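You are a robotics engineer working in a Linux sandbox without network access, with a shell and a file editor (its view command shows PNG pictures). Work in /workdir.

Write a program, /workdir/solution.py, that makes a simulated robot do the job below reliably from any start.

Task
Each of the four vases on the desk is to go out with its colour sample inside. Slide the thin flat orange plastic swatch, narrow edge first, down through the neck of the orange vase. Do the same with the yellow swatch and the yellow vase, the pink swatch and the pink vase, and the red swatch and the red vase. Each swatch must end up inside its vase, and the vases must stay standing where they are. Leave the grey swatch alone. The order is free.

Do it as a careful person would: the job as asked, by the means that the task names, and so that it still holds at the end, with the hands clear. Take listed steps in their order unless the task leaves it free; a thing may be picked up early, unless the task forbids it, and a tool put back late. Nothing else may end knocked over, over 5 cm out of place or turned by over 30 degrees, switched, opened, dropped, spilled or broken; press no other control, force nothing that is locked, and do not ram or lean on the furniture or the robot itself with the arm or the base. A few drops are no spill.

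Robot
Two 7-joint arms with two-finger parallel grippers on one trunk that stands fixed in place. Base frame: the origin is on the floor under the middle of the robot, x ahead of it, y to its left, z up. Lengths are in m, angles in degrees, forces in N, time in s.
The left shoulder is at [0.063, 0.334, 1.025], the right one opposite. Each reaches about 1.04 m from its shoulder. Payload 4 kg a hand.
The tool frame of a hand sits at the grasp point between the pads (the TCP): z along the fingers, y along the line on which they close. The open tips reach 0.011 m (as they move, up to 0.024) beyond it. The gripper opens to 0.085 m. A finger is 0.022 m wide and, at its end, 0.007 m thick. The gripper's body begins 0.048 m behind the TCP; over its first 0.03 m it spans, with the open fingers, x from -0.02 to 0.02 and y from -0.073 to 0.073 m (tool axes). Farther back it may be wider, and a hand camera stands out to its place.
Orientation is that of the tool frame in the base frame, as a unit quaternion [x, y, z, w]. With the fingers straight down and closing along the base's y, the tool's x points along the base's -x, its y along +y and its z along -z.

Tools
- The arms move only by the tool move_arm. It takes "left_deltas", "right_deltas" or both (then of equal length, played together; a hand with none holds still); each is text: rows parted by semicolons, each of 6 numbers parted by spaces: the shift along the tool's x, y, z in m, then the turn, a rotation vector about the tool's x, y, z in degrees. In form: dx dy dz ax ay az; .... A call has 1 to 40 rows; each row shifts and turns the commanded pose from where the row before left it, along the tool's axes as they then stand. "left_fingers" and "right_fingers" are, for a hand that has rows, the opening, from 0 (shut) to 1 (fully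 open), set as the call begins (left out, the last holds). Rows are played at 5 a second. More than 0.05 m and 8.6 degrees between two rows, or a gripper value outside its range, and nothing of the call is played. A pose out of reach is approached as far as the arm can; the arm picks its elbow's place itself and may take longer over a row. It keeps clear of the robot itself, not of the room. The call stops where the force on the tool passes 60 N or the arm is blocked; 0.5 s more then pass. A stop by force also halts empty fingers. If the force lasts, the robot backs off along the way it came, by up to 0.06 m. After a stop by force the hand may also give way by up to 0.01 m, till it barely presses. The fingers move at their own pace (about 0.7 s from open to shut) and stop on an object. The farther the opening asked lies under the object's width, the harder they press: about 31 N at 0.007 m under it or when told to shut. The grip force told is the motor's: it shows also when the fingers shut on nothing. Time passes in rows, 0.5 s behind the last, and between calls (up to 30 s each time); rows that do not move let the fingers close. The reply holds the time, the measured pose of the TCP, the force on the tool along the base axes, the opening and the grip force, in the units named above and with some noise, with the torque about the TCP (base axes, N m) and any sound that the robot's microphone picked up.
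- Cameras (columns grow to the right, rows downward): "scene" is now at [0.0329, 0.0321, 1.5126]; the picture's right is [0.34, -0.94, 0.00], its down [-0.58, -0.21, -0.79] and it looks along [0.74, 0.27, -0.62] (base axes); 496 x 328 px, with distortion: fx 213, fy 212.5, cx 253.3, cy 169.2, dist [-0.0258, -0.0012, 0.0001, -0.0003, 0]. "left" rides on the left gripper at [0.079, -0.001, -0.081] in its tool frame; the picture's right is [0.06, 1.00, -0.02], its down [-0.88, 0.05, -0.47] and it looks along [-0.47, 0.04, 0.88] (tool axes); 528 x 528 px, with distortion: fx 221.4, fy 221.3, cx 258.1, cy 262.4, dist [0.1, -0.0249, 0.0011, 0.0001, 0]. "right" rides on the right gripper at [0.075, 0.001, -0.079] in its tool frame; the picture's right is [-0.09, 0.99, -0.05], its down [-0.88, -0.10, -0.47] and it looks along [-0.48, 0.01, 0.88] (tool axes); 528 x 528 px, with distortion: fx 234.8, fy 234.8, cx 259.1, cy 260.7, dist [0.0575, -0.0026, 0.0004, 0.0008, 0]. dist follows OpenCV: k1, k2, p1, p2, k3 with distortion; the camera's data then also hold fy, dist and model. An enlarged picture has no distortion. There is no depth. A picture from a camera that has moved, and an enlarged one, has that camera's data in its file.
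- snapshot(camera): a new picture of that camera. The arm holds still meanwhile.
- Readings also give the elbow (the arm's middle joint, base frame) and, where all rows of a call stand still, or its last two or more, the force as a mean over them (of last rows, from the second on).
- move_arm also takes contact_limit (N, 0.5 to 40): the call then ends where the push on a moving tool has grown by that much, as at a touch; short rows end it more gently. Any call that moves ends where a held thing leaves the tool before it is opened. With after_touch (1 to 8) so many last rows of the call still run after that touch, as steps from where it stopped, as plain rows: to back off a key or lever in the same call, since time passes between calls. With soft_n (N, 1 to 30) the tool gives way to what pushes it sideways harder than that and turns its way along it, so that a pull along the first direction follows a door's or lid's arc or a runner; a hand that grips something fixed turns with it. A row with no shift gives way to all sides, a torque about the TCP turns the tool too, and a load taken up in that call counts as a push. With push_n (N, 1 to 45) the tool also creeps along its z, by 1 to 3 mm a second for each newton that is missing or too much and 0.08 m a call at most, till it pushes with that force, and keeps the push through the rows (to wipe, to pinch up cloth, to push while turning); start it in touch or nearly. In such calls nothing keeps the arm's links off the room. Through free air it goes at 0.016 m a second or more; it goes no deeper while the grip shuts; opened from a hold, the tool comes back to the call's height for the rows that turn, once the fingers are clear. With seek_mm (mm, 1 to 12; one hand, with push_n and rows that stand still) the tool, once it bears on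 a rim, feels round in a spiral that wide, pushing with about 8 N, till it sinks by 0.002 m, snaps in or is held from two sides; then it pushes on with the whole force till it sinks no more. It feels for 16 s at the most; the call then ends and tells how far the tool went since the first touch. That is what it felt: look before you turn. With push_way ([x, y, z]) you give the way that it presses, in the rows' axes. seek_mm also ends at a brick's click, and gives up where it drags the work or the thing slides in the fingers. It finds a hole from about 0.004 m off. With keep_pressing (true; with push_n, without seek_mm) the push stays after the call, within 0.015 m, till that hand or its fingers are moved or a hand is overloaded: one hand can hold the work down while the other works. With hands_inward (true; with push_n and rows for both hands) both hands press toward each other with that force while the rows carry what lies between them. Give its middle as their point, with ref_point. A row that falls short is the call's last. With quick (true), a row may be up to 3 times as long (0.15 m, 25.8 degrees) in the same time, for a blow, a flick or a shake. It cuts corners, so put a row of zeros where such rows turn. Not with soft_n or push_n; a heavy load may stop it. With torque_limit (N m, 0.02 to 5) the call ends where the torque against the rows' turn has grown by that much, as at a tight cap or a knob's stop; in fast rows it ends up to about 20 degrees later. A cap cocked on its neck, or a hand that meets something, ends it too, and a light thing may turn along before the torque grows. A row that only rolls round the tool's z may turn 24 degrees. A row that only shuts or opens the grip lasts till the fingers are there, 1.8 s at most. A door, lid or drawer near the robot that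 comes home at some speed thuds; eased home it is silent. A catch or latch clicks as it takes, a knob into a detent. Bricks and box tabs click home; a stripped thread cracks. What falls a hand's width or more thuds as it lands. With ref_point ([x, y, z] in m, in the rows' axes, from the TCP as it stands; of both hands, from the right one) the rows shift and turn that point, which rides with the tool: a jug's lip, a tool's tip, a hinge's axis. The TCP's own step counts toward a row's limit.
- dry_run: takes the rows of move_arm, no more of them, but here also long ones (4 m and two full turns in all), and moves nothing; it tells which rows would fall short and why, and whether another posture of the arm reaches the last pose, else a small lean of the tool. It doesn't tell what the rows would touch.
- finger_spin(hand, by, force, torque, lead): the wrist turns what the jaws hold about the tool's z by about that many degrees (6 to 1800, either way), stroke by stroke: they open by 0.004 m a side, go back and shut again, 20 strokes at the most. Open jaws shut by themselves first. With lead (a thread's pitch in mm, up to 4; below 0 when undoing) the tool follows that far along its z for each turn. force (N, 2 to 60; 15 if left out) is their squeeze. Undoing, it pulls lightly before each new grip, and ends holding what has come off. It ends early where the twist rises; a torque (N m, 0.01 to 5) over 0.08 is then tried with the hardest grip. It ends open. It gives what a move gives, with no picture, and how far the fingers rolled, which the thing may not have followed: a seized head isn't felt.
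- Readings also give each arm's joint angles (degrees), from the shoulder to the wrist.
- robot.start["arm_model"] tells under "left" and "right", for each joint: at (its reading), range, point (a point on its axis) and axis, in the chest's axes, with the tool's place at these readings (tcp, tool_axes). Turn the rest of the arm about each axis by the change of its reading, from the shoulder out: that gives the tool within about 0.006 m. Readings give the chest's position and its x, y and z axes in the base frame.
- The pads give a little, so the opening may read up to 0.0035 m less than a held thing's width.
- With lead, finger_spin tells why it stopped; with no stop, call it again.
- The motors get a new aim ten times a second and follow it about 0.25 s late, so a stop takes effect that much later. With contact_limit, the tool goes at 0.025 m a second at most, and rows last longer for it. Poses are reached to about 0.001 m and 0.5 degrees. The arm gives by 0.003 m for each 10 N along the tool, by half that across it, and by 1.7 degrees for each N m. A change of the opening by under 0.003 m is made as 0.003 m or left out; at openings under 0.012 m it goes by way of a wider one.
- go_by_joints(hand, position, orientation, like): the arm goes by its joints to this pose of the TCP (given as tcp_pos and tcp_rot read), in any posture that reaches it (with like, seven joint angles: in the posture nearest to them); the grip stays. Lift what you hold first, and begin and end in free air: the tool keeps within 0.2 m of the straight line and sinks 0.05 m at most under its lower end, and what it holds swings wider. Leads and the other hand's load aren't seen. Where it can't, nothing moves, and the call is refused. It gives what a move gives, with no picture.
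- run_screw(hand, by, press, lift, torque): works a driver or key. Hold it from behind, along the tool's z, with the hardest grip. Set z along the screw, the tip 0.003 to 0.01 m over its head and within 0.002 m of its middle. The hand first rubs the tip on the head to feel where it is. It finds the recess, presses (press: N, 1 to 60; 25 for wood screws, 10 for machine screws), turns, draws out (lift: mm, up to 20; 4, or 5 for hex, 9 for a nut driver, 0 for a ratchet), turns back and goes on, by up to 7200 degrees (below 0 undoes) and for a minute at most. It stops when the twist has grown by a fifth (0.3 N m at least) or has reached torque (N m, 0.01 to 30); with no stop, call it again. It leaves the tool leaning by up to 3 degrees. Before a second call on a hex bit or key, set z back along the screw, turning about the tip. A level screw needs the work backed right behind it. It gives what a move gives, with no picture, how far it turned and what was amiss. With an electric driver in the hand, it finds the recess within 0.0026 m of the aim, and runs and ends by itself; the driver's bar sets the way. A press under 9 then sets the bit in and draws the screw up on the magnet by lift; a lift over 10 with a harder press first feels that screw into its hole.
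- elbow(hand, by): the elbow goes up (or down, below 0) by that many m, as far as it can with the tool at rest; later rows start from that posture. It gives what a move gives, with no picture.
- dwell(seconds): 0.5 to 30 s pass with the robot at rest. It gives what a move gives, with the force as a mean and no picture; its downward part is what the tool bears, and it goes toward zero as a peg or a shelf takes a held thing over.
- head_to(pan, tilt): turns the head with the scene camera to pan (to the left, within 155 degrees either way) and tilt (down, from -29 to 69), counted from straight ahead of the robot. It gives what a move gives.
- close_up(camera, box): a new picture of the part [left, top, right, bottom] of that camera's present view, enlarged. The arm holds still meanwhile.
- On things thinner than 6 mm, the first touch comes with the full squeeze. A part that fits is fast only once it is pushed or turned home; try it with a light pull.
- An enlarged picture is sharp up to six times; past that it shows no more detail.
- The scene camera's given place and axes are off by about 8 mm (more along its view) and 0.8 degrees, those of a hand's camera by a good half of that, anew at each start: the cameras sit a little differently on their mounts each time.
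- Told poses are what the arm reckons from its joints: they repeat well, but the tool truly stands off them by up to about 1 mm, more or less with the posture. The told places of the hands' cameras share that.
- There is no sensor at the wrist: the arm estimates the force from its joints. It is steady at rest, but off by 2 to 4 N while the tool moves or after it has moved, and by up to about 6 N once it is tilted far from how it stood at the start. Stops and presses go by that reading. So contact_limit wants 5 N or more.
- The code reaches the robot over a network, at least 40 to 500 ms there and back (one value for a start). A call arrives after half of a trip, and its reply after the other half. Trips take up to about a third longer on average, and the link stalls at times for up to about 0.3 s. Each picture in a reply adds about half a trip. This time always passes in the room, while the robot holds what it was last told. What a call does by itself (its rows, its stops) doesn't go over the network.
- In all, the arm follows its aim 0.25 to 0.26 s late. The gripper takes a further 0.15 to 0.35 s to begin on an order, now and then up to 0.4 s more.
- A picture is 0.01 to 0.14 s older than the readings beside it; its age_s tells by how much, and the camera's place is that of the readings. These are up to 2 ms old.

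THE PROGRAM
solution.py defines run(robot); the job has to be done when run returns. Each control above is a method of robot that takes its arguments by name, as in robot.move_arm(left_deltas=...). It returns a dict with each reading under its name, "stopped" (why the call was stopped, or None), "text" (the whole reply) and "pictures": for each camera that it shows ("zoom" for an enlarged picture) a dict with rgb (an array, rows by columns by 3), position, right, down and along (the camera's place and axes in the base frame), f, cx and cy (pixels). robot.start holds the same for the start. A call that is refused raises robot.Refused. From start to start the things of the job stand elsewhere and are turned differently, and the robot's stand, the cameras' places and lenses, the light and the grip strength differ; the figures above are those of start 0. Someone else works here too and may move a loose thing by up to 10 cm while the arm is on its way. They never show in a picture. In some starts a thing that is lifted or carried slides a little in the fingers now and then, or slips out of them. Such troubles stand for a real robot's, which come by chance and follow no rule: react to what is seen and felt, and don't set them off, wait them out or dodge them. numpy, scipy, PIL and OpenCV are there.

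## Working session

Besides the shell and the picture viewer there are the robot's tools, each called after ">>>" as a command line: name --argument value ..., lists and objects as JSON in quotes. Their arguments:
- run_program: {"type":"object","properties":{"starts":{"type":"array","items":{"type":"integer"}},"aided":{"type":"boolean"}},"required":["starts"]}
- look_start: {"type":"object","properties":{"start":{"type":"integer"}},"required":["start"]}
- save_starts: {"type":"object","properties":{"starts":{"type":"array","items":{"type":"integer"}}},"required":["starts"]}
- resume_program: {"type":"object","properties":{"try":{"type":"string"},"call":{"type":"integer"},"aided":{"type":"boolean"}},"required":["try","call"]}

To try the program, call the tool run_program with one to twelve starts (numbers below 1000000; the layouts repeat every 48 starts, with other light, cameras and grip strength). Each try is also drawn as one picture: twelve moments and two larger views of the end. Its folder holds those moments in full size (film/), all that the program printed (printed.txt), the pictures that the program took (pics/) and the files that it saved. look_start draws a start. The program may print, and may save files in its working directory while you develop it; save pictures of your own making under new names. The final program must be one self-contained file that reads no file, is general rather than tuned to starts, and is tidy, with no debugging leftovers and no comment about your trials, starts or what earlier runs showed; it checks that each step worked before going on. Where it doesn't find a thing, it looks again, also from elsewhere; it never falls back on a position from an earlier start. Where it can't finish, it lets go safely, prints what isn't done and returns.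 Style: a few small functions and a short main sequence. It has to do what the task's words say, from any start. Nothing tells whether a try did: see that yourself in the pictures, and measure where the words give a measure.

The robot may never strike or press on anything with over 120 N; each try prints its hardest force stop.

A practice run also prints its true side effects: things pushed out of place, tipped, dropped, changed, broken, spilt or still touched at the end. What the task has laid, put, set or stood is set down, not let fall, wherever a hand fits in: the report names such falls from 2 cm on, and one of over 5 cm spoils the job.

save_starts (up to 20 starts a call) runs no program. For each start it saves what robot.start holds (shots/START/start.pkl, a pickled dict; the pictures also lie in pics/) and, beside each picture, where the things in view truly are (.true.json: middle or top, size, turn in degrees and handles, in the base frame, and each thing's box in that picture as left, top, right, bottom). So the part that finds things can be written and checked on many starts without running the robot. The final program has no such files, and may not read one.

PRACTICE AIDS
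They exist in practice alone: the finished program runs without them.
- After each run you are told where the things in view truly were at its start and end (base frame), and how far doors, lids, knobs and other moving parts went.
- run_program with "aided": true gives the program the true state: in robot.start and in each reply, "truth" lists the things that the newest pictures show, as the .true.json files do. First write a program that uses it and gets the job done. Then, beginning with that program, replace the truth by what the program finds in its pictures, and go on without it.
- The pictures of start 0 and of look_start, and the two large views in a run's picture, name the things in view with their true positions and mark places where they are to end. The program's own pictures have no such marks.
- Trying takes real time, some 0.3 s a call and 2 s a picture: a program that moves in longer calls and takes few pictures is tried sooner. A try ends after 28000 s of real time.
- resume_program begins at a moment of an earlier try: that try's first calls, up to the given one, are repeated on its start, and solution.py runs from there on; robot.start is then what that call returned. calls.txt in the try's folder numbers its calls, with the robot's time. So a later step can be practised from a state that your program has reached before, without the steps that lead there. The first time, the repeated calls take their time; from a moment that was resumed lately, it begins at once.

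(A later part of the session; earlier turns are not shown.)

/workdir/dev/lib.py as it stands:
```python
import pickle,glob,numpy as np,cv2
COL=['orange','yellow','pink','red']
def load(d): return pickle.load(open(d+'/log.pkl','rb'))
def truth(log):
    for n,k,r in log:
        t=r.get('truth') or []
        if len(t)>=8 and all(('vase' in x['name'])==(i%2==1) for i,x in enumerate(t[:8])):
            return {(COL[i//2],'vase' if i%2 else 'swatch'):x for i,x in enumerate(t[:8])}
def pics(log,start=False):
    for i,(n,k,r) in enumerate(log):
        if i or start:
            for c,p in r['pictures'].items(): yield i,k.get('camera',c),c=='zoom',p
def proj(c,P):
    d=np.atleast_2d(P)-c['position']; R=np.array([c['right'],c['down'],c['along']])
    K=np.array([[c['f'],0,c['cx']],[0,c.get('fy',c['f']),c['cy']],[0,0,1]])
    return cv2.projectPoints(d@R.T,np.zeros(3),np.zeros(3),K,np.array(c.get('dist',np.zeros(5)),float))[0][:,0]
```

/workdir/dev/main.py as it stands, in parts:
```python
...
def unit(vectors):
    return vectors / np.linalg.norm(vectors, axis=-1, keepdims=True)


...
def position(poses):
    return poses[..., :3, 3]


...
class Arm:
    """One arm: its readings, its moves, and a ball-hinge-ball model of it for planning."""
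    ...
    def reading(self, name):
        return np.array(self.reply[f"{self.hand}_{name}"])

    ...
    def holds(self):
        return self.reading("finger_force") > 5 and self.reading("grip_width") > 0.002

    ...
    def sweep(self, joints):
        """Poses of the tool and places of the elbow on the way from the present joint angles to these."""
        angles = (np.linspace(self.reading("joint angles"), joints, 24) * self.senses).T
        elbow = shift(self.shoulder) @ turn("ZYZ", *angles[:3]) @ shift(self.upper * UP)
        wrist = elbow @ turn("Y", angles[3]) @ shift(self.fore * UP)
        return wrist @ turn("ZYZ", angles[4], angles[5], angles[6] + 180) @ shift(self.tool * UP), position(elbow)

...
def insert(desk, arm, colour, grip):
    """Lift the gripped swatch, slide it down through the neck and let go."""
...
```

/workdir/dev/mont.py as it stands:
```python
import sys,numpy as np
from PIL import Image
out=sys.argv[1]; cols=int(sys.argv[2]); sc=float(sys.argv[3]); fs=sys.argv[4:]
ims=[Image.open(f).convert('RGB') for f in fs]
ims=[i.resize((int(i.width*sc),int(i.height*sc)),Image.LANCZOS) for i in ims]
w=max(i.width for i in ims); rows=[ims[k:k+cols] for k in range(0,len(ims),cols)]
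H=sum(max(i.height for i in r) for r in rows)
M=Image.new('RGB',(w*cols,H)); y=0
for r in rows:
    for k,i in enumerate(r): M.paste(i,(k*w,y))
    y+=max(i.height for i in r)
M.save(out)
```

```bash
cd /workdir; for d in runs/009_*; do echo $d; grep -v '^  #' $d/printed.txt | cut -c1-160 | grep -v '^ *\.\?$' | sort | uniq -c; done; sed -n 10,42p runs/009_start13/printed.txt | cut -c1-200
```

```text
runs/009_start0
      1 Not in their vases: pink, red, orange, yellow
      2 REFUSED go_by_joints {'hand': 'left', 'position': [0.6170110920293235, 0.3177047112374802, 1.0335551408399435], 'orientation': [0.20852090347802316, 0.765181185
      1 REFUSED go_by_joints {'hand': 'left', 'position': [0.6189402750050381, 0.48764204656985455, 1.038819896555733], 'orientation': [0.007940568048502319, 0.85019933
      2 REFUSED go_by_joints {'hand': 'left', 'position': [0.6190014178727853, 0.49450880739561925, 1.0394837895550588], 'orientation': [0.11608435387476077, 0.84227560
      2 REFUSED go_by_joints {'hand': 'left', 'position': [0.6192133397500277, 0.4828414290107017, 1.0394837895550588], 'orientation': [-0.1058680923842231, 0.843620601
      1 REFUSED go_by_joints {'hand': 'left', 'position': [0.6196954079333896, 0.4818197722203818, 1.038819896555733], 'orientation': [-0.10310064635433829, 0.843962213
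      2 REFUSED go_by_joints {'hand': 'left', 'position': [0.6197177880947174, 0.49346137451519206, 1.038819896555733], 'orientation': [0.11884591713049165, 0.841889309
      2 REFUSED go_by_joints {'hand': 'left', 'position': [0.6204164113703157, 0.32212240973189893, 1.0335551408399435], 'orientation': [0.3066131647836751, 0.731417515
      1 REFUSED go_by_joints {'hand': 'left', 'position': [0.6211543979771207, 0.49998583970592725, 1.0394837895550588], 'orientation': [0.22503026366595288, 0.81991777
      1 REFUSED go_by_joints {'hand': 'left', 'position': [0.6219749609702673, 0.4988811784738137, 1.038819896555733], 'orientation': [0.22771777962006481, 0.8191743243
      2 REFUSED go_by_joints {'hand': 'left', 'position': [0.6248490817744181, 0.3255082173003116, 1.0335551408399435], 'orientation': [0.3994591898306491, 0.6851390880
      1 REFUSED go_by_joints {'hand': 'left', 'position': [0.6252305586717961, 0.4728431438724188, 1.0394837895550588], 'orientation': [-0.32060580310251685, 0.78747424
      1 REFUSED go_by_joints {'hand': 'left', 'position': [0.625496827292544, 0.471726658811657, 1.038819896555733], 'orientation': [-0.318021071171994, 0.7885204874083
      1 REFUSED go_by_joints {'hand': 'left', 'position': [0.6600649697118751, 0.5072661083564027, 1.0337905084724328], 'orientation': [-0.3119557470136235, 0.689930996
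      2 REFUSED go_by_joints {'hand': 'left', 'position': [0.6645287340434505, 0.5016739012221806, 1.0337905084724328], 'orientation': [-0.21923285647189739, 0.72474693
      1 REFUSED go_by_joints {'hand': 'left', 'position': [0.6650536184902263, 0.474269578606522, 1.0337905084724328], 'orientation': [0.17251224549134173, 0.7372656870
      2 REFUSED go_by_joints {'hand': 'left', 'position': [0.6676647297658995, 0.48093141548128415, 1.0337905084724328], 'orientation': [0.07480389652966765, 0.75347564
      1 REFUSED go_by_joints {'hand': 'right', 'position': [0.5768564754640058, 0.0017609085690827725, 1.040522363892583], 'orientation': [-0.43268451308904665, 0.75414
      2 REFUSED go_by_joints {'hand': 'right', 'position': [0.582196346479891, -0.0006408915765760553, 1.0400614030749376], 'orientation': [-0.5286181143437304, 0.68493
      2 REFUSED go_by_joints {'hand': 'right', 'position': [0.5824328582264735, -0.0005812344864209243, 1.040522363892583], 'orientation': [-0.5274179268581665, 0.69121
      2 REFUSED go_by_joints {'hand': 'right', 'position': [0.5882124091699961, -0.0015191349593955475, 1.0400614030749376], 'orientation': [0.6134973068222305, -0.6100
      2 REFUSED go_by_joints {'hand': 'right', 'position': [0.5884254215831333, -0.0014002968908874529, 1.040522363892583], 'orientation': [-0.6131270736708676, 0.61645
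      2 REFUSED go_by_joints {'hand': 'right', 'position': [0.5942507856086516, -0.0008103813238984972, 1.0400614030749376], 'orientation': [0.6878793902874142, -0.5247
      1 REFUSED go_by_joints {'hand': 'right', 'position': [0.5944257822444079, -0.0006404608950170698, 1.040522363892583], 'orientation': [0.6883454462621204, -0.53115
      3 orange: the swatch is not where it was
      1 pink: the arm has no clear way
      2 pink: the swatch could not be lined up with the vase
      3 red: the arm has no clear way
      2 yellow: the arm has no clear way
      1 yellow: the swatch could not be shifted all the way
runs/009_start10
      1 Not in their vases: pink, red, orange, yellow
      1 REFUSED go_by_joints {'hand': 'left', 'position': [0.6517637011434085, 0.15039576749026826, 0.8957062253545536], 'orientation': [0.11193731396198114, 0.81484305
      1 REFUSED go_by_joints {'hand': 'left', 'position': [0.6520572847552301, 0.15076826382214595, 0.8965231087985921], 'orientation': [0.10999035215608005, 0.81572274
      1 REFUSED go_by_joints {'hand': 'left', 'position': [0.6577685408613874, 0.16106087510235784, 0.8957062253545537], 'orientation': [0.3190200435506032, 0.758106441
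      1 REFUSED go_by_joints {'hand': 'left', 'position': [0.6582514897703132, 0.16113119997380299, 0.8965231087985921], 'orientation': [0.31736710410714986, 0.75946007
      3 REFUSED go_by_joints {'hand': 'left', 'position': [0.6626246397097117, 0.16487113337042347, 0.8957062253545536], 'orientation': [0.4152435299258459, 0.709980264
      3 REFUSED go_by_joints {'hand': 'left', 'position': [0.6631375018860479, 0.1647641226162736, 0.8965231087985921], 'orientation': [0.4137814156187619, 0.7115380642
      1 REFUSED go_by_joints {'hand': 'left', 'position': [0.6683014384088557, 0.16729470936953278, 0.8957062253545536], 'orientation': [0.5043620843768006, 0.649706127
      1 REFUSED go_by_joints {'hand': 'left', 'position': [0.6687972967454529, 0.16700866343139253, 0.8965231087985921], 'orientation': [0.5031158123872549, 0.651441444
      1 REFUSED go_by_joints {'hand': 'right', 'position': [0.5907079766127021, -0.09403437815470067, 0.8983016075547664], 'orientation': [0.02089205099200786, 0.844489
      1 REFUSED go_by_joints {'hand': 'right', 'position': [0.5917144604373109, -0.08813324484018083, 0.8983016075547664], 'orientation': [0.1309413450185067, 0.8345380
      1 REFUSED go_by_joints {'hand': 'right', 'position': [0.5917514441378872, -0.08715612590257, 0.8982096213708348], 'orientation': [0.1272239285617673, 0.8355653193
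      1 REFUSED go_by_joints {'hand': 'right', 'position': [0.5919404853460615, -0.090041082101584, 0.8978124034733219], 'orientation': [0.1233163844903538, 0.837589538
      1 REFUSED go_by_joints {'hand': 'right', 'position': [0.5933652227916785, -0.0844090279644017, 0.8984364929777218], 'orientation': [0.22469594863505504, 0.8215827
      2 REFUSED go_by_joints {'hand': 'right', 'position': [0.6501583566574218, -0.3172881501875176, 0.8803124219988891], 'orientation': [-0.3287098124187483, 0.5801206
      1 REFUSED go_by_joints {'hand': 'right', 'position': [0.6545310088495603, -0.269457706327215, 0.8953220742716548], 'orientation': [0.22904403904239992, 0.77046035
      1 REFUSED go_by_joints {'hand': 'right', 'position': [0.6596727365180536, -0.3227913907991498, 0.8803124219988891], 'orientation': [-0.4016185938564379, 0.5322523
      4 REFUSED go_by_joints {'hand': 'right', 'position': [0.8146633938961033, -0.2677143964634732, 0.9571645761656854], 'orientation': [0.9533928222950424, -0.2102284
      1 REFUSED go_by_joints {'hand': 'right', 'position': [0.8147555898959027, -0.2674093184646861, 0.9571645761656854], 'orientation': [0.9541253500841049, -0.2068784
      4 REFUSED go_by_joints {'hand': 'right', 'position': [0.8150002023302941, -0.26708213460116886, 0.9571645761656854], 'orientation': [0.9534859970987083, -0.209805
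      2 orange: the arm has no clear way
      1 orange: the swatch is not seen in the fingers
      2 pink: the arm has no clear way
      1 pink: things have moved
      3 red: the arm has no clear way
      3 yellow: the swatch could not be lined up with the vase
runs/009_start13
      1 Not in their vases: pink, red, orange
      1 REFUSED go_by_joints {'hand': 'left', 'position': [0.6737254910911417, 0.24764981539308345, 0.943677774717421], 'orientation': [-0.20891875661848963, 0.81052208
      1 REFUSED go_by_joints {'hand': 'left', 'position': [0.6775859555712114, 0.10321208731570113, 0.9540857791351538], 'orientation': [-0.002520179367578121, 0.936359
      1 REFUSED go_by_joints {'hand': 'left', 'position': [0.6780080602503827, 0.10092535959680932, 0.9540857791351537], 'orientation': [-0.12471801561101277, 0.9280195
      2 REFUSED go_by_joints {'hand': 'left', 'position': [0.679007630746005, 0.09882579896543708, 0.9540857791351538], 'orientation': [-0.24478189202897643, 0.90380123
      1 REFUSED go_by_joints {'hand': 'left', 'position': [0.6805165479806696, 0.09705648700892446, 0.9540857791351538], 'orientation': [-0.36065748240796225, 0.8641186
      1 REFUSED go_by_joints {'hand': 'left', 'position': [0.682431981738438, 0.09573799941318151, 0.9540857791351537], 'orientation': [-0.47036212326980265, 0.80965073
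      1 REFUSED go_by_joints {'hand': 'left', 'position': [0.6845431757762187, 0.10295907525593948, 0.9546285113386707], 'orientation': [-0.005411404707571451, 0.945203
      1 REFUSED go_by_joints {'hand': 'left', 'position': [0.6846069715667746, 0.10453859167217044, 0.9546285113386707], 'orientation': [0.3567141121056938, 0.875324729
      2 REFUSED go_by_joints {'hand': 'left', 'position': [0.6847937032652864, 0.10248162980395092, 0.9546285113386707], 'orientation': [-0.12873888167465092, 0.9364105
      1 REFUSED go_by_joints {'hand': 'left', 'position': [0.6848951877125843, 0.10499427756804372, 0.9546285113386707], 'orientation': [0.4679151772973981, 0.821275670
      1 REFUSED go_by_joints {'hand': 'left', 'position': [0.6851592662131446, 0.10208529419672338, 0.9546285113386707], 'orientation': [-0.2498636006831159, 0.91159559
      1 REFUSED go_by_joints {'hand': 'left', 'position': [0.6874405461299661, 0.10521025633767675, 0.9538940077177636], 'orientation': [0.47421719755013547, 0.83077500
      1 REFUSED go_by_joints {'hand': 'left', 'position': [0.6877028827622929, 0.10510235919421884, 0.9538940077177636], 'orientation': [0.3617223051745165, 0.885565378
      1 REFUSED go_by_joints {'hand': 'left', 'position': [0.6885271398994268, 0.10521296813223943, 0.9538940077177636], 'orientation': [-0.004703364492135368, 0.956580
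      1 REFUSED go_by_joints {'hand': 'left', 'position': [0.6887517498828205, 0.1053862097484487, 0.9538940077177636], 'orientation': [-0.12952198394172879, 0.94778326
      1 REFUSED go_by_joints {'hand': 'left', 'position': [0.6889238682369435, 0.10561168164115575, 0.9538940077177636], 'orientation': [-0.252124446335801, 0.922768838
      1 REFUSED go_by_joints {'hand': 'left', 'position': [0.6890317653804015, 0.1058740182734825, 0.9538940077177636], 'orientation': [-0.3704129895509649, 0.881965579
      2 REFUSED go_by_joints {'hand': 'left', 'position': [0.8190259971423528, 0.31340983574385994, 0.9998796074677758], 'orientation': [0.9839084668588373, -0.04207658
      1 REFUSED go_by_joints {'hand': 'right', 'position': [0.6093504434563887, -0.35755862483100087, 0.9401634140116382], 'orientation': [0.3085761299179091, 0.7304608
      1 REFUSED go_by_joints {'hand': 'right', 'position': [0.610296041666424, -0.39930935039807564, 0.9401634140116382], 'orientation': [-0.2983175301756621, 0.7347100
      1 REFUSED go_by_joints {'hand': 'right', 'position': [0.6112320015926413, -0.39794011943441354, 0.9399832274238539], 'orientation': [-0.28530870739196024, 0.73847
      1 REFUSED go_by_joints {'hand': 'right', 'position': [0.6117803880934731, -0.3585600182285387, 0.9399832274238539], 'orientation': [0.3204397922345068, 0.72392723
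      3 REFUSED go_by_joints {'hand': 'right', 'position': [0.6153584364819062, -0.3527285144552413, 0.9401634140116382], 'orientation': [0.4012804886621176, 0.68393436
      1 REFUSED go_by_joints {'hand': 'right', 'position': [0.616516553040044, -0.40386250147039376, 0.9401634140116382], 'orientation': [-0.39166429123441454, 0.689486
      1 REFUSED go_by_joints {'hand': 'right', 'position': [0.6169374603655343, -0.4024456666685558, 0.9399832274238539], 'orientation': [-0.3792587047315999, 0.6949209
      3 REFUSED go_by_joints {'hand': 'right', 'position': [0.6176090939199683, -0.35421508968177895, 0.9399832274238539], 'orientation': [0.41218985090977334, 0.675908
      2 orange: the arm has no clear way
      1 orange: the swatch is not where it was
      3 pink: the arm has no clear way
      1 red: the arm did not arrive (stopped (left hand): the held thing left the tool; the commanded pose is now the measured one)
      1 red: the swatch could not be lined up with the vase
      1 red: the swatch slipped out
runs/009_start18
      1 Not in their vases: pink, red, orange, yellow
      1 REFUSED go_by_joints {'hand': 'left', 'position': [0.7274166461372912, 0.10584758391387286, 0.8987911073038685], 'orientation': [0.008215542526905019, 0.8522765
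      1 REFUSED go_by_joints {'hand': 'left', 'position': [0.727578824081017, 0.10593268030473156, 0.898234469659606], 'orientation': [0.0071821679702560185, 0.85434268
      1 REFUSED go_by_joints {'hand': 'left', 'position': [0.7279842258699298, 0.10575260190321524, 0.8969829307796474], 'orientation': [0.0048167342758299835, 0.849940
      1 REFUSED go_by_joints {'hand': 'left', 'position': [0.7281828305168301, 0.09963475869815368, 0.8987911073038684], 'orientation': [-0.10309915725253156, 0.8460575
      1 REFUSED go_by_joints {'hand': 'left', 'position': [0.7282845663471166, 0.1120470153534407, 0.8987911073038684], 'orientation': [0.1193896720959275, 0.8439128767
      1 REFUSED go_by_joints {'hand': 'left', 'position': [0.7283174578145056, 0.0997589302403399, 0.898234469659606], 'orientation': [-0.10439337439128296, 0.847971128
      1 REFUSED go_by_joints {'hand': 'left', 'position': [0.7284632427780395, 0.1120872374145633, 0.898234469659606], 'orientation': [0.11863482144655074, 0.8460962068
      1 REFUSED go_by_joints {'hand': 'left', 'position': [0.7288129759875439, 0.09949044650319744, 0.8969829307796474], 'orientation': [-0.10616396733681525, 0.8432978
      1 REFUSED go_by_joints {'hand': 'left', 'position': [0.7307274438183127, 0.11781057200929548, 0.8987911073038684], 'orientation': [0.22852101127431795, 0.82110960
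      1 REFUSED go_by_joints {'hand': 'left', 'position': [0.7309104422329421, 0.1178031786736866, 0.898234469659606], 'orientation': [0.22805760023610833, 0.8233727850
      1 REFUSED go_by_joints {'hand': 'left', 'position': [0.7312178388534682, 0.11785343656406583, 0.8969829307796474], 'orientation': [0.22463339010490682, 0.81973279
      2 REFUSED go_by_joints {'hand': 'left', 'position': [0.7345788004882633, 0.12274547702006847, 0.8987911073038685], 'orientation': [0.3337422925918108, 0.784256921
      2 REFUSED go_by_joints {'hand': 'left', 'position': [0.7347536498470614, 0.12269097213133176, 0.898234469659606], 'orientation': [0.33357825025611404, 0.786561226
      3 REFUSED go_by_joints {'hand': 'left', 'position': [0.7350598365735906, 0.12286746394033646, 0.8969829307796474], 'orientation': [0.32970822039541214, 0.78339932
< truncated lines 110-230 >
...078114705936, 0.4465586597729447, 0.9986570118293158], 'orientation': [0.11340759400189722, 0.818071314
      1 REFUSED go_by_joints {'hand': 'left', 'position': [0.7211505638021313, 0.2694887253943172, 0.9977566040066923], 'orientation': [-0.0028262724843330657, 0.819945
      2 REFUSED go_by_joints {'hand': 'left', 'position': [0.7211604568880842, 0.26351753590486476, 0.9979239920364674], 'orientation': [-0.10816014306687845, 0.8115995
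      1 REFUSED go_by_joints {'hand': 'left', 'position': [0.7212319412489541, 0.2628427903965654, 0.9978724700069227], 'orientation': [-0.11077983464138101, 0.81414251
      1 REFUSED go_by_joints {'hand': 'left', 'position': [0.7212463768379032, 0.27570775882003984, 0.9978724700069227], 'orientation': [0.10371048563397525, 0.81507321
      1 REFUSED go_by_joints {'hand': 'left', 'position': [0.7215218423195663, 0.2763278477517515, 0.9979239920364674], 'orientation': [0.10558273823221796, 0.811938845
      1 REFUSED go_by_joints {'hand': 'left', 'position': [0.7219093624382209, 0.2632443016100849, 0.9977566040066923], 'orientation': [-0.1098264619129228, 0.812561885
      1 REFUSED go_by_joints {'hand': 'left', 'position': [0.7220337964036299, 0.2757167671362186, 0.9977566040066923], 'orientation': [0.10422227525005436, 0.813299690
      1 REFUSED go_by_joints {'hand': 'left', 'position': [0.7233263587553657, 0.42694824403311543, 0.9986570118293158], 'orientation': [-0.20828738371331348, 0.7991985
      1 REFUSED go_by_joints {'hand': 'left', 'position': [0.7234643759872308, 0.25747913598761646, 0.9979239920364674], 'orientation': [-0.2131698135185367, 0.79053844
      1 REFUSED go_by_joints {'hand': 'left', 'position': [0.7237080615657161, 0.25684588338899766, 0.9978724700069227], 'orientation': [-0.21609902052741625, 0.7927177
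      1 REFUSED go_by_joints {'hand': 'left', 'position': [0.7237359489820833, 0.2816990938982523, 0.9978724700069227], 'orientation': [0.20921163117543315, 0.794563215
      1 REFUSED go_by_joints {'hand': 'left', 'position': [0.7241625190302571, 0.28222675809906583, 0.9979239920364674], 'orientation': [0.2106587491199061, 0.791211283
      1 REFUSED go_by_joints {'hand': 'left', 'position': [0.7242584814388233, 0.25740904294501904, 0.9977566040066923], 'orientation': [-0.21494749012853462, 0.7912750
      1 REFUSED go_by_joints {'hand': 'left', 'position': [0.7244988694005353, 0.2815039960834043, 0.9977566040066923], 'orientation': [0.20948755095903943, 0.792738062
      2 REFUSED go_by_joints {'hand': 'left', 'position': [0.727326058456308, 0.42153397126350867, 0.9986570118293158], 'orientation': [-0.3108217999808365, 0.765174337
      1 REFUSED go_by_joints {'hand': 'left', 'position': [0.7276519238739428, 0.25169418312847736, 0.9978724700069227], 'orientation': [-0.3177206922582598, 0.75772935
      1 REFUSED go_by_joints {'hand': 'left', 'position': [0.72803783222615, 0.252380612633923, 0.9977566040066923], 'orientation': [-0.31639070719334395, 0.75644933040
      1 REFUSED go_by_joints {'hand': 'right', 'position': [0.6113676287859996, -0.05617584448660676, 1.0071045393796307], 'orientation': [-0.45242721319690354, 0.79060
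      2 REFUSED go_by_joints {'hand': 'right', 'position': [0.6126359477558839, -0.054904529585011075, 1.0028147144852668], 'orientation': [-0.4400617403564111, 0.75939
      2 REFUSED go_by_joints {'hand': 'right', 'position': [0.6181559886080249, -0.05893911423400855, 1.0071045393796307], 'orientation': [-0.5517511072764864, 0.724786
      2 REFUSED go_by_joints {'hand': 'right', 'position': [0.619052050148153, -0.05738285323254025, 1.0028147144852668], 'orientation': [-0.5354175536398857, 0.6954561
      2 REFUSED go_by_joints {'hand': 'right', 'position': [0.6254282275156455, -0.05985127104107828, 1.0071045393796307], 'orientation': [-0.641634386936261, 0.6465676
      1 REFUSED go_by_joints {'hand': 'right', 'position': [0.6258909665128692, -0.05811612055514451, 1.0028147144852668], 'orientation': [0.6216122241347911, -0.619620
      1 REFUSED go_by_joints {'hand': 'right', 'position': [0.6326866360016209, -0.05705436059656995, 1.0028147144852668], 'orientation': [0.6971709371312822, -0.533182
      1 REFUSED go_by_joints {'hand': 'right', 'position': [0.63268875444525, -0.058850152928824555, 1.0071045393796307], 'orientation': [0.720539124340896, -0.55728604
      1 REFUSED go_by_joints {'hand': 'right', 'position': [0.7073414988744249, -0.2313279429115817, 1.003090799288369], 'orientation': [0.11761145722961504, 0.87385179
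      1 REFUSED go_by_joints {'hand': 'right', 'position': [0.7077681828201576, -0.24660654101795365, 1.003090799288369], 'orientation': [-0.11256554316357588, 0.874516
      1 REFUSED go_by_joints {'hand': 'right', 'position': [0.7086505555757877, -0.23136895655672685, 1.0038921668029999], 'orientation': [0.11746873264636179, 0.879636
      2 REFUSED go_by_joints {'hand': 'right', 'position': [0.7100913551766724, -0.22412690253650472, 1.003090799288369], 'orientation': [0.23066582228817195, 0.8510244
      2 REFUSED go_by_joints {'hand': 'right', 'position': [0.7112671605864217, -0.22450299622427308, 1.0038921668029999], 'orientation': [0.23127933798803896, 0.856778
      2 REFUSED go_by_joints {'hand': 'right', 'position': [0.7114688406329653, -0.22546422762230622, 1.006715266372179], 'orientation': [0.23818630253453224, 0.8772585
      2 REFUSED go_by_joints {'hand': 'right', 'position': [0.7146112787912193, -0.2178829468443844, 1.003090799288369], 'orientation': [0.3397734311747304, 0.813635932
      2 REFUSED go_by_joints {'hand': 'right', 'position': [0.715571648240348, -0.21854821502714247, 1.0038921668029999], 'orientation': [0.34113268973399424, 0.8192601
      2 REFUSED go_by_joints {'hand': 'right', 'position': [0.7156156424326372, -0.21960704309099374, 1.006715266372179], 'orientation': [0.35065379830181903, 0.8386638
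      2 REFUSED go_by_joints {'hand': 'right', 'position': [0.7211370962948257, -0.21502270856487865, 1.006715266372179], 'orientation': [0.4571215103605619, 0.78571949
      1 REFUSED go_by_joints {'hand': 'right', 'position': [0.7212706748174537, -0.21391042146317832, 1.0038921668029999], 'orientation': [0.44514916657875114, 0.767724
      3 orange: the arm has no clear way
      3 pink: the arm has no clear way
      1 red: the arm has no clear way
      1 red: the fingers missed the swatch
      1 red: the swatch slipped out
      2 yellow: the arm has no clear way
      1 yellow: the swatch slipped out
runs/009_start8
      1 Not in their vases: pink, red
      1 REFUSED go_by_joints {'hand': 'left', 'position': [0.6288588365166387, 0.14408250902511707, 1.0065480186192233], 'orientation': [-0.12116400948987405, 0.9317816
      2 REFUSED go_by_joints {'hand': 'left', 'position': [0.6301537506248879, 0.142124796678158, 1.0065480186192233], 'orientation': [-0.24174935007013693, 0.907995087
      1 REFUSED go_by_joints {'hand': 'left', 'position': [0.6308190728758463, 0.14437590785431853, 1.0072007488599104], 'orientation': [-0.12399745388133987, 0.9356582
      1 REFUSED go_by_joints {'hand': 'left', 'position': [0.6314930469769373, 0.15034093389271128, 1.0070700224932718], 'orientation': [0.36572397281248376, 0.87398355
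      2 REFUSED go_by_joints {'hand': 'left', 'position': [0.6319112348450971, 0.14056894019477206, 1.0065480186192233], 'orientation': [-0.3581982922451172, 0.86867244
      2 REFUSED go_by_joints {'hand': 'left', 'position': [0.6319712563450691, 0.142915544687352, 1.0072007488599106], 'orientation': [-0.24506455040278705, 0.911468673
      1 REFUSED go_by_joints {'hand': 'left', 'position': [0.6322086240623204, 0.1444628051053078, 1.0070700224932718], 'orientation': [-0.120265526049082, 0.9397539471
      1 REFUSED go_by_joints {'hand': 'left', 'position': [0.6332909690595121, 0.14335912329752035, 1.0070700224932718], 'orientation': [-0.24189914214585578, 0.9160164
      2 REFUSED go_by_joints {'hand': 'left', 'position': [0.6334621499149921, 0.1418031492139049, 1.0072007488599104], 'orientation': [-0.3619385245221128, 0.871683590
      1 REFUSED go_by_joints {'hand': 'left', 'position': [0.6340115195320394, 0.13952096862312763, 1.0065480186192233], 'orientation': [-0.4685183623284547, 0.81448656
      2 REFUSED go_by_joints {'hand': 'left', 'position': [0.6346220879168429, 0.14257318003401773, 1.0070700224932718], 'orientation': [-0.3593937968534011, 0.87660559
      1 REFUSED go_by_joints {'hand': 'left', 'position': [0.6351901516526429, 0.14111452934717225, 1.0072007488599104], 'orientation': [-0.47261963013854796, 0.8169837
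      1 REFUSED go_by_joints {'hand': 'left', 'position': [0.6361112670839636, 0.14215853604937492, 1.0070700224932718], 'orientation': [-0.4707391240539995, 0.82219581
      1 REFUSED go_by_joints {'hand': 'right', 'position': [0.620873048808211, -0.17900633634273844, 0.9979538141537498], 'orientation': [-0.33121341021048417, 0.791805
      2 REFUSED go_by_joints {'hand': 'right', 'position': [0.6261565235262789, -0.18302579799418114, 0.9979538141537498], 'orientation': [-0.43173116764737646, 0.74179
      2 REFUSED go_by_joints {'hand': 'right', 'position': [0.6269629247916414, -0.18249438952170133, 0.9974626126679487], 'orientation': [-0.4264350111017282, 0.746408
      2 REFUSED go_by_joints {'hand': 'right', 'position': [0.6323002814354587, -0.18554083592973455, 0.9979538141537498], 'orientation': [-0.5248618851073291, 0.679100
      1 REFUSED go_by_joints {'hand': 'right', 'position': [0.6329416666106179, -0.1848188227563869, 0.9974626126679487], 'orientation': [-0.5202127219833987, 0.6843624
      1 REFUSED go_by_joints {'hand': 'right', 'position': [0.6388856355872797, -0.18638005447038736, 0.9979538141537498], 'orientation': [0.6090120701938888, -0.604782
      1 REFUSED go_by_joints {'hand': 'right', 'position': [0.6393182953324876, -0.1855166406007523, 0.9974626126679487], 'orientation': [-0.6050894489617182, 0.6106062
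      2 REFUSED go_by_joints {'hand': 'right', 'position': [0.6556951273806786, -0.40910955644829555, 0.9978429913002346], 'orientation': [-0.11636756206122961, 0.84639
      1 REFUSED go_by_joints {'hand': 'right', 'position': [0.6583275073881136, -0.41526987701085516, 0.9978429913002346], 'orientation': [-0.2258490068276283, 0.823967
      3 pink: the arm has no clear way
      3 red: the swatch is not where it was
      1 yellow: the arm has no clear way
      1 yellow: things have moved
  #18 t=67.2 go_by_joints r [0.5547, -0.257, 1.0531] [ 69  20  64  99   0  48 -81] w 0.0852 F [2.5, 2.9, -0.1] ('like', [68, 22, 63, 98, -1, 48, -81])  
  #20 t=72.9 go_by_joints r [0.6491, -0.3194, 1.0496] [ 2 23  0 80  0 54 -2] w 0.0852 F [1.9, 3.1, 0.1] ('like', [1, 24, 0, 80, 1, 54, -2])  
  #22 t=77.1 go_by_joints r [0.4998, -0.3499, 1.18] [-16  -9   4 106 -34  50  52] w 0.0852 F [2.6, 2.2, -0.1] ('like', [-21, -9, 0, 106, -35, 50, 54])  
  #23 t=90.5 go_by_joints l [0.8316, 0.2264, 0.9297] [ 11  56   0  44  11  58 -27] w 0.0852 F [0.2, -1.3, -1.6] ('like', [11, 56, 0, 44, 11, 58, -28])  
  #24 t=91.6 move_arm l [0.8317, 0.2264, 0.9299] [ 11  56   0  44  11  58 -27] w 0.0852 F [0.4, -1.3, -1.7]   
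  #27 t=94.3 move_arm l [0.8317, 0.2263, 0.9299] [ 11  56   0  44  11  58 -27] w 0.0441 F [0.2, -1.4, -1.7]   
  #28 t=96.7 move_arm l [0.8323, 0.2273, 0.7885] [ 12  64   2  54  12  40 -31] w 0.0441 F [-0.8, -0.7, -1.2]   
  #31 t=98.8 move_arm l [0.8325, 0.2272, 0.7888] [ 12  64   2  53  12  40 -31] w 0.0441 F [-0.6, -0.6, -1.2]   
  #32 t=100.4 move_arm l [0.8316, 0.2273, 0.763] [ 12  66   2  54  12  38 -32] w 0.0441 F [-0.7, -2.3, -1.4]   
  #33 t=101.5 move_arm l [0.8311, 0.2272, 0.7618] [ 12  66   3  54  12  38 -32] w 0.0441 F [1.3, -1.1, -0.6]   
  #34 t=104.5 move_arm l [0.8306, 0.2271, 0.7528] [ 12  66   3  54  12  37 -32] w 0.0441 F [0.6, -2.6, -0.7]  stopped in row 11 (left hand): the force on the tool changed by as much as was asked; the 
  #35 t=105.6 move_arm l [0.831, 0.2272, 0.755] [ 12  66   2  54  12  37 -31] w 0.0441 F [0.3, -1.4, -0.9]   
  #36 t=107.3 move_arm l [0.831, 0.2272, 0.7548] [ 12  66   2  54  12  37 -31] w 0.0285 F [0.2, -1.4, -0.8]   
  #37 t=109.6 move_arm l [0.8306, 0.2273, 0.9295] [ 11  55   1  45  10  57 -26] w 0.0285 F [-0.9, -0.3, -1.1]   
REFUSED go_by_joints {'hand': 'left', 'position': [0.6877028827622929, 0.10510235919421884, 0.9538940077177636], 'orientation': [0.3617223051745165, 0.8855653786766544, -0.10131207391263243, 0.2732522
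REFUSED go_by_joints {'hand': 'left', 'position': [0.6887517498828205, 0.1053862097484487, 0.9538940077177636], 'orientation': [-0.12952198394172879, 0.9477832672332273, 0.048887300384885896, 0.287299
REFUSED go_by_joints {'hand': 'left', 'position': [0.6885271398994268, 0.10521296813223943, 0.9538940077177636], 'orientation': [-0.004703364492135368, 0.9565808613671646, 0.010968961353237942, 0.2912
REFUSED go_by_joints {'hand': 'left', 'position': [0.6889238682369435, 0.10561168164115575, 0.9538940077177636], 'orientation': [-0.252124446335801, 0.9227688386217636, 0.08596916415282814, 0.27846047
REFUSED go_by_joints {'hand': 'left', 'position': [0.6874405461299661, 0.10521025633767675, 0.9538940077177636], 'orientation': [0.47421719755013547, 0.8307750089640326, -0.13611191211609655, 0.257690
REFUSED go_by_joints {'hand': 'left', 'position': [0.6890317653804015, 0.1058740182734825, 0.9538940077177636], 'orientation': [-0.3704129895509649, 0.8819655793416256, 0.12158007168696014, 0.26485698
pink: the arm has no clear way
  #40 t=113.5 move_arm l [0.8301, 0.2266, 0.9993] [ 11  54   0  35   9  68 -24] w 0.0285 F [-1.3, -0.5, 0.2]   
  #41 t=114.5 go_by_joints l [0.8301, 0.2268, 1.0003] [ 11  54   0  34   9  69 -24] w 0.0285 F [0.1, -1.0, -1.5] ('like', [11, 54, 0, 34, 10, 69, -25])  
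  #42 t=117.2 move_arm l [0.8304, 0.2269, 0.7844] [ 12  64   3  54  10  39 -30] w 0.0285 F [-0.1, -0.8, -0.7]   
  #43 t=123.0 move_arm l [0.8311, 0.2274, 0.7545] [ 12  66   4  54  10  37 -30] w 0.0285 F [0.5, -1.5, 0.3]  stopped in row 26 (left hand): the force on the tool changed by as much as was asked; the c
  #44 t=124.2 move_arm l [0.8313, 0.2275, 0.7545] [ 12  66   4  54  10  37 -30] w 0.0285 F [0.6, -1.5, 0.2]   
  #45 t=125.8 move_arm l [0.8304, 0.2273, 0.7549] [ 13  66   4  55  10  37 -30] w 0.0423 F [0.7, -1.0, -0.4]   
  #46 t=128.1 move_arm l [0.8313, 0.2271, 0.9299] [ 12  55   2  44   9  57 -26] w 0.0423 F [-0.7, -1.6, -0.7]   
  #47 t=129.2 move_arm l [0.8312, 0.227, 0.9298] [ 12  55   2  45   9  57 -26] w 0.0423 F [-1.3, -0.9, -0.4]   
  #48 t=131.1 move_arm l [0.8312, 0.227, 0.9298] [ 12  55   2  45   9  57 -26] w 0.0852 F [-1.3, -0.8, -0.5]   
  #51 t=134.8 go_by_joints l [0.8191, 0.3151, 0.9295] [ 0 55  0 44 -2 61  5] w 0.0852 F [-0.8, -1.9, 0.1] ('like', [1, 55, 0, 44, -2, 61, 5])  
  #52 t=135.9 move_arm l [0.8192, 0.315, 0.9297] [ 0 55  0 44 -2 61  5] w 0.0852 F [-0.8, -2.0, 0.0]   
  #55 t=138.9 move_arm l [0.8192, 0.315, 0.9297] [ 0 55  0 44 -2 61  5] w 0.0444 F [-0.6, -1.9, 0.0]   
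```

```bash
cd /workdir && cat runs/009_*/printed.txt | grep REFUSED | sed 's/.*\]} //' | sed 's/[0-9.]\+/N/g' | cut -c1-300 | sort | uniq -c | sort -rn | head; python3 dev/mont.py /tmp/m.png 3 1 runs/009_start13/pics/0{26,30,39}_left.png 2>&1 | tail -1; ls runs/009_start13/pics | grep png | sed -n 10,24p | tr '\n' ' '
```

```text
    343 it found no way there; nothing moved
FileNotFoundError: [Errno 2] No such file or directory: 'runs/009_start13/pics/026_left.png'
023_right.png 026_right.png 029_right.png 034_zoom.png 035_left.png 039_zoom.png 040_left.png 049_zoom.png 050_left.png 070_zoom.png 071_left.png 074_zoom.png 075_left.png 079_zoom.png 080_left.png 
```

```bash
cd /workdir && python3 dev/mont.py /tmp/m.png 3 1 runs/009_start13/pics/0{35,40,50}_left.png runs/009_start13/pics/0{34,39,49}_zoom.png
```

```text
(no output)
```

View /tmp/m.png

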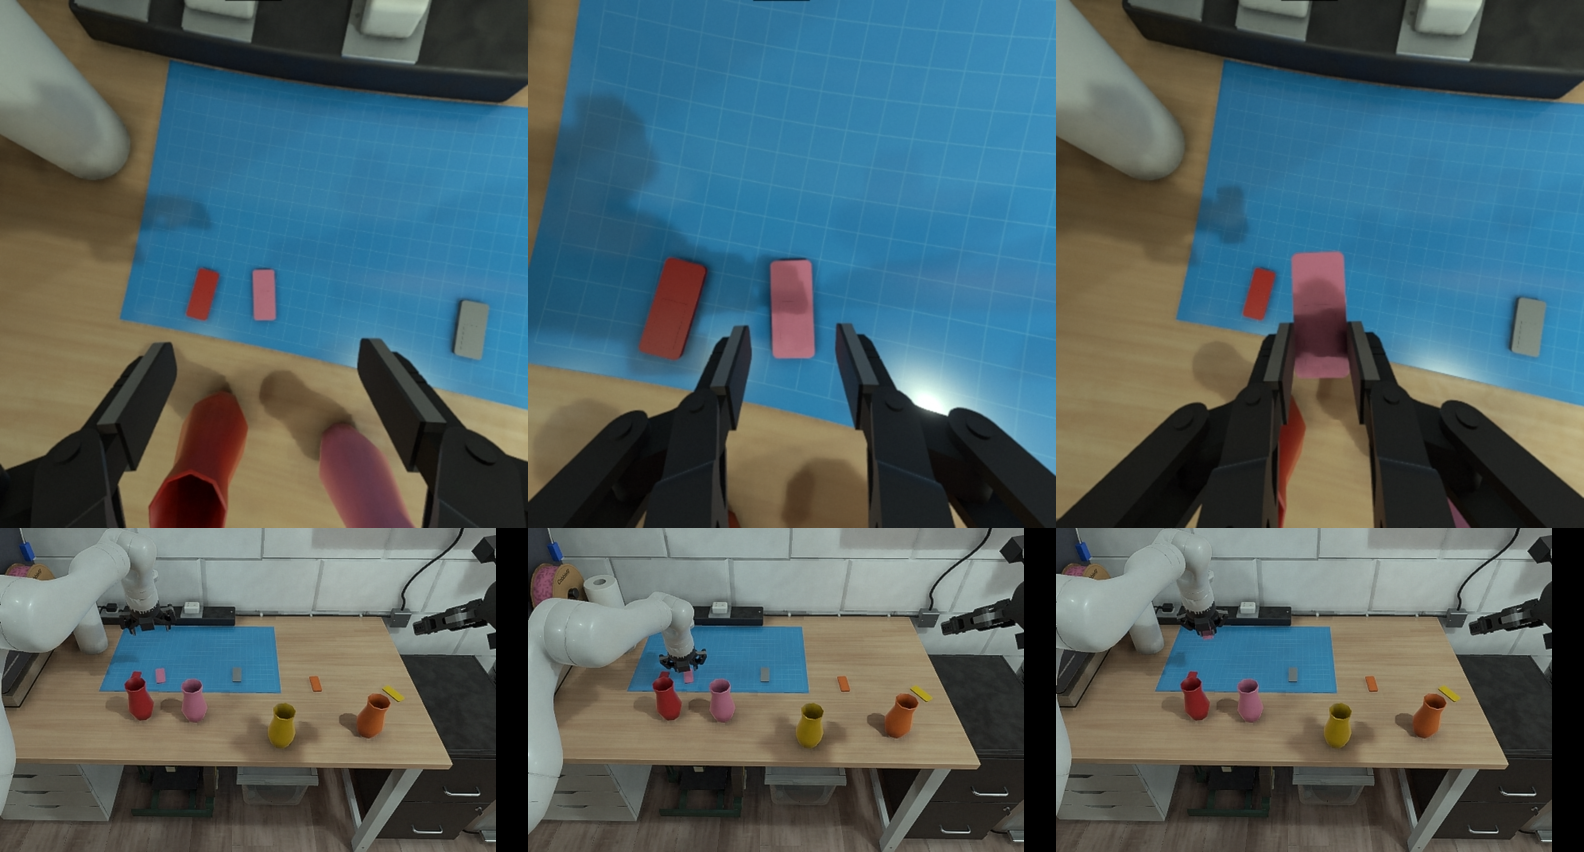

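```bash
cd /workdir && cat > dev/t3.py <<'E'
import sys,re,ast; sys.path.insert(0,'dev')
from lib import *
import main as M
from scipy.spatial.transform import Rotation as Ro
np.set_printoptions(suppress=True, linewidth=200, precision=3)
class R: pass
rows=[]
for d in sorted(glob.glob('runs/009*')):
    log=load(d); r=R(); r.start=log[0][2]; arms={h:M.Arm(r,h) for h in('left','right')}
    last=None
    for line in open(d+'/printed.txt'):
        k=None
        if line.startswith('REFUSED'): k=ast.literal_eval(line[line.index('{'):line.index('}')+1]); ok=False
        m=re.match(r'  #(\d+)',line)
        if m:
            i=int(m[1])
            if log[i][0]=='go_by_joints': k=log[i][1]; ok=True
        if k:
            a=arms[k['hand']]; P,E=a.sweep(np.array(k['like'])); p=M.position(P)
            u=M.unit(p[-1]-p[0]); dev=np.linalg.norm(np.cross(p-p[0],u),axis=1).max(); sink=min(p[0,2],p[-1,2])-p[:,2].min()
            if a.holds() and (ok or last!=False): rows.append(f"{d[-2:]} {i} {'ok ' if ok else 'REF'} dev {dev:.2f} sink {sink:.3f} z {p[0,2]:.2f}->{p[-1,2]:.2f} {a.reading('joint angles').round().astype(int)} {np.round(k['like']).astype(int)}"+(f" got {abs(np.array(log[i][2][k['hand']+'_joint angles'])-k['like']).max():.0f}" if ok else ''))
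            last=ok
        if m:
            for a in arms.values(): a.reply=log[i][2]
            if not k: last=None
rng=np.random.default_rng(0)
for r in sorted(rows[::3],key=lambda r:'REF' in r): print(r)
E
python3 dev/t3.py
```

```text
t0 40 ok  dev 0.04 sink 0.030 z 1.01->1.04 [-26  58 -25  27  -4  93  79] [ 23  18   0 109  71  41  75] got 3
t0 49 ok  dev 0.04 sink 0.000 z 1.04->1.05 [ 24  19  -2 114  87  44  58] [27 40  0 69 48 85 68] got 0
t0 58 ok  dev 0.04 sink 0.000 z 1.05->1.04 [28 40 -1 70 51 86 66] [ 28  21   0 121 102  50  41] got 1
t0 154 ok  dev 0.02 sink 0.000 z 1.04->1.05 [ 20  18  -2 108  70  40  76] [24 37  0 69 44 82 71] got 1
t0 163 ok  dev 0.01 sink 0.000 z 1.05->1.04 [24 38 -1 67 44 84 73] [35 39  0 91 72 79 50] got 0
t0 172 ok  dev 0.01 sink 0.000 z 1.04->1.05 [35 39  1 91 71 78 51] [24 37  0 69 43 82 73] got 1
t0 228 ok  dev 0.00 sink 0.000 z 1.09->1.09 [-24  46   0  36  -9  76  24] [-24  46   0  35 -10  76  24] got 1
t0 352 ok  dev 0.00 sink 0.000 z 1.09->1.09 [-24  46   0  36  -9  76  23] [-24  46   0  35 -10  76  23] got 0
10 135 ok  dev 0.01 sink 0.000 z 0.88->0.90 [-45  76 -24  84 -72  75 -27] [-45  60 -29  89 -59  56 -45] got 1
10 145 ok  dev 0.06 sink 0.044 z 0.96->0.96 [  8  35  38 102 -80  62 -62] [10 43  0 64 -4 48  9] got 1
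10 201 ok  dev 0.06 sink 0.000 z 0.90->0.90 [ 44  42   0 125 128  56  11] [53 56  0 79 65 78 45] got 0
10 210 ok  dev 0.06 sink 0.000 z 0.90->0.90 [52 56  0 79 65 78 45] [ 44  41   0 125 127  55  12] got 1
10 219 ok  dev 0.06 sink 0.000 z 0.90->0.90 [ 43  42  -2 124 126  56  13] [53 56  0 80 65 77 44] got 1
10 223 ok  dev 0.11 sink 0.000 z 1.18->0.96 [ 49 -19  50 107  -2  43  24] [ 10  53   0  45  16  63 -40] got 2
10 291 ok  dev 0.02 sink 0.000 z 0.89->0.89 [ -44   55  -31  116 -112   44   -1] [-29  61   0  99 -93  81 -20] got 0
10 331 ok  dev 0.06 sink 0.000 z 0.90->0.90 [53 56  0 79 65 77 45] [ 45  41   0 124 126  54  13] got 2
10 340 ok  dev 0.06 sink 0.000 z 0.90->0.90 [ 44  41  -1 124 126  54  14] [53 57  0 79 65 78 45] got 0
10 435 ok  dev 0.10 sink 0.060 z 0.89->0.90 [10 47 -1 70 -4 38 10] [ -44   54  -31  117 -115   44    0] got 2
10 445 ok  dev 0.13 sink 0.096 z 0.95->0.96 [-43  70 -26  77 -66  82 -37] [ -5  47 -33  64  28  51 -10] got 2
10 475 ok  dev 0.07 sink 0.000 z 0.90->0.90 [53 50  0 97 80 66 37] [ 33  40   0 133 158  57   3] got 2
10 490 ok  dev 0.04 sink 0.000 z 0.89->0.90 [  6  46 -36 132 150  67  28] [ 33  53 -32  98  93  86  35] got 1
10 495 ok  dev 0.12 sink 0.028 z 0.95->0.96 [  5  35 -37 130 143  56  32] [ 10  53   0  45  16  62 -40] got 1
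13 74 ok  dev 0.00 sink 0.000 z 0.94->0.94 [ 32  42   1 110 105  56  30] [ 32  42   0 110 105  57  30] got 1
13 83 ok  dev 0.00 sink 0.000 z 0.94->0.94 [ 32  42   1 110 105  56  30] [ 32  42   0 110 105  57  30] got 1
13 119 ok  dev 0.00 sink 0.000 z 1.00->1.00 [ 6 45  1 53  1 57 -3] [ 5 45  0 53  1 57 -3] got 1
13 155 ok  dev 0.00 sink 0.000 z 0.95->0.95 [-13  68 -30  40 -24 102 -66] [-22  58 -30  65 -33  82 -64] got 1
13 213 ok  dev 0.02 sink 0.003 z 0.93->0.95 [ 16  52  30  57   6  65 -74] [30 41  0 89 65 57 65] got 68
18 67 ok  dev 0.00 sink 0.000 z 0.95->0.96 [ 9 61 -2 28 -5 67 17] [ 9 61  0 27 -7 68 18] got 3
18 254 ok  dev 0.00 sink 0.000 z 0.96->0.96 [-5 60 -1 27 -6 80 30] [-4 60  0 27 -7 80 30] got 1
22 78 ok  dev 0.12 sink 0.044 z 0.95->0.97 [-17  60   0  27  -4  79  16] [ 15  40   0 112 108  60  28] got 1
22 87 ok  dev 0.00 sink 0.000 z 0.97->0.97 [ 16  43   1 115 115  66  21] [ 15  44   0 116 116  67  20] got 1
22 96 ok  dev 0.00 sink 0.000 z 0.97->0.97 [ 16  44   1 115 116  66  19] [ 15  44   0 115 116  67  20] got 1
22 203 ok  dev 0.00 sink 0.000 z 1.02->1.02 [-17  53  -2  28  -2  84  15] [-16  54   0  27  -4  85  15] got 2
22 293 ok  dev 0.00 sink 0.000 z 1.02->1.02 [-16  54   0  27  -3  84  14] [-16  54   0  27  -4  84  14] got 0
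28 67 ok  dev 0.00 sink 0.000 z 1.10->1.10 [20 46 -2 27 -6 93 28] [21 46  0 27 -7 93 28] got 2
28 204 ok  dev 0.00 sink 0.000 z 1.10->1.10 [ -4  46   1  28   3  92 -13] [ -4  46   0  27   3  92 -13] got 1
28 290 ok  dev 0.00 sink 0.000 z 1.10->1.10 [-12  51 -27  26  -1  85  48] [-13  51 -29  27   0  85  48] got 2
28 401 ok  dev 0.00 sink 0.000 z 1.11->1.10 [-6 49  1 27  3 74 -7] [-6 49  0 27  4 74 -7] got 1
t3 41 ok  dev 0.00 sink 0.000 z 1.05->1.05 [ -1  53   1  26   3  82 -10] [ -1  52   0  27   4  81 -10] got 1
t3 148 ok  dev 0.00 sink 0.000 z 1.04->1.05 [-19  59 -29  27 -12  80  67] [-19  58 -28  27 -13  81  67] got 1
t3 252 ok  dev 0.00 sink 0.000 z 1.05->1.05 [-17  57 -28  27  -8  83  64] [-17  57 -28  27  -8  83  64] got 1
t8 41 ok  dev 0.00 sink 0.000 z 1.05->1.05 [ 24  54   5  27  23  84 -62] [ 23  54   0  27  27  85 -63] got 1
t8 84 ok  dev 0.07 sink 0.000 z 1.00->1.00 [-32  32  -1 108 -92  51 -45] [-42  57 -29  51 -29  86 -78] got 2
t8 131 ok  dev 0.00 sink 0.000 z 1.05->1.05 [ 24  54   4  27  23  85 -63] [ 23  54   0  27  27  85 -63] got 1
t8 267 ok  dev 0.07 sink 0.060 z 0.97->1.00 [-21  61 -25  28  -4  77  61] [ 40  27   0 117 101  46  40] got 1
t0 87 REF dev 0.09 sink 0.040 z 1.02->1.03 [-18  53  -1  30   0  82   2] [ -64   43  -38  115 -114   47   -6]
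t0 320 REF dev 0.04 sink 0.013 z 1.02->1.03 [-16  54  -3  28 -13  96  80] [-58  40 -40 113 -84  46 -35]
10 37 REF dev 0.05 sink 0.023 z 0.88->0.90 [ -3  63 -24  37  13  64  24] [-30  56 -31 102 -86  41 -27]
10 120 REF dev 0.06 sink 0.012 z 0.89->0.90 [10 47 -1 70 -4 38 10] [  12   56  -30  112  -66  -89 -154]
10 126 REF dev 0.02 sink 0.000 z 0.89->0.88 [ -29   62   -1  108 -104   82   -8] [-42  80 -24  73 -67  84 -30]
10 322 REF dev 0.03 sink 0.023 z 0.89->0.90 [ 12  56   3  52  15  53 -42] [ 73  50  33 112  93  35  21]
10 347 REF dev 0.04 sink 0.042 z 0.96->0.96 [52 51  0 78 64 81 51] [ 10  53   0  45  16  62 -40]
10 375 REF dev 0.05 sink 0.023 z 0.88->0.90 [ -3  63 -25  37  14  64  24] [-30  56 -31 103 -87  41 -26]
10 481 REF dev 0.06 sink 0.000 z 0.90->0.90 [ 30  40  -3 133 158  57   5] [53 49  0 99 80 64 37]
13 65 REF dev 0.07 sink 0.039 z 0.93->0.94 [ 0 54  0 45 -2 60  5] [ 55  46  36 110  98  33  26]
13 90 REF dev 0.04 sink 0.032 z 1.00->1.00 [ 31  35  -1 109 100  55  40] [ -6  55 -28  33  24  75  -4]
13 296 REF dev 0.12 sink 0.027 z 0.93->0.94 [ 6 47  2 61  0 47 -2] [  50   54   32  103 -111  -55 -147]
18 171 REF dev 0.06 sink 0.037 z 0.89->0.90 [10 67  1 28 -8 61 18] [56 54 32 95 97 25 33]
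18 364 REF dev 0.03 sink 0.017 z 0.88->0.90 [ -7  67  -1  28 -13  64  36] [-22  57 -30  83 -65  35 -56]
22 101 REF dev 0.07 sink 0.036 z 1.18->1.18 [ 16  20   1 103  96  57  59] [ 50 -18  51 106  -4  42  24]
22 171 REF dev 0.01 sink 0.000 z 0.95->0.98 [  3  61   1  30  24  71 -56] [24 38  0 85 60 55 76]
22 261 REF dev 0.00 sink 0.000 z 0.95->0.98 [  3  62   2  29  23  72 -57] [26 38  0 88 66 55 68]
22 398 REF dev 0.02 sink 0.001 z 0.96->0.97 [ 26  63  24  28  -1  69 -43] [73 48 34 88 59 35 66]
28 172 REF dev 0.02 sink 0.000 z 1.03->1.06 [ -7  53  -2  33 -24  77  58] [-31  28   0  97 -79  49 -68]
28 257 REF dev 0.04 sink 0.003 z 1.03->1.06 [-6 54  0 29  3 66 -6] [16 27  0 98 89 30 72]
28 369 REF dev 0.06 sink 0.026 z 1.03->1.05 [ 16  54 -25  27  15  87  22] [-26  45 -35  89 -63  53 -62]
28 454 REF dev 0.05 sink 0.041 z 1.03->1.05 [-1 53  0 27 -1 85  1] [-38  41 -39 104 -80  45 -44]
t3 116 REF dev 0.02 sink 0.000 z 0.98->1.01 [ 35  64   4  28  40  77 -79] [29 40  0 75 56 61 78]
t3 220 REF dev 0.01 sink 0.000 z 0.98->1.00 [ 33  63   3  27  36  78 -75] [31 42  0 79 64 61 70]
t3 377 REF dev 0.02 sink 0.000 z 0.98->1.00 [ 32  63   3  27  35  78 -74] [32 42  0 80 66 62 67]
t8 223 REF dev 0.01 sink 0.000 z 0.98->1.01 [ 24  60   2  28  25  79 -66] [37 38  0 73 41 71 84]
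```

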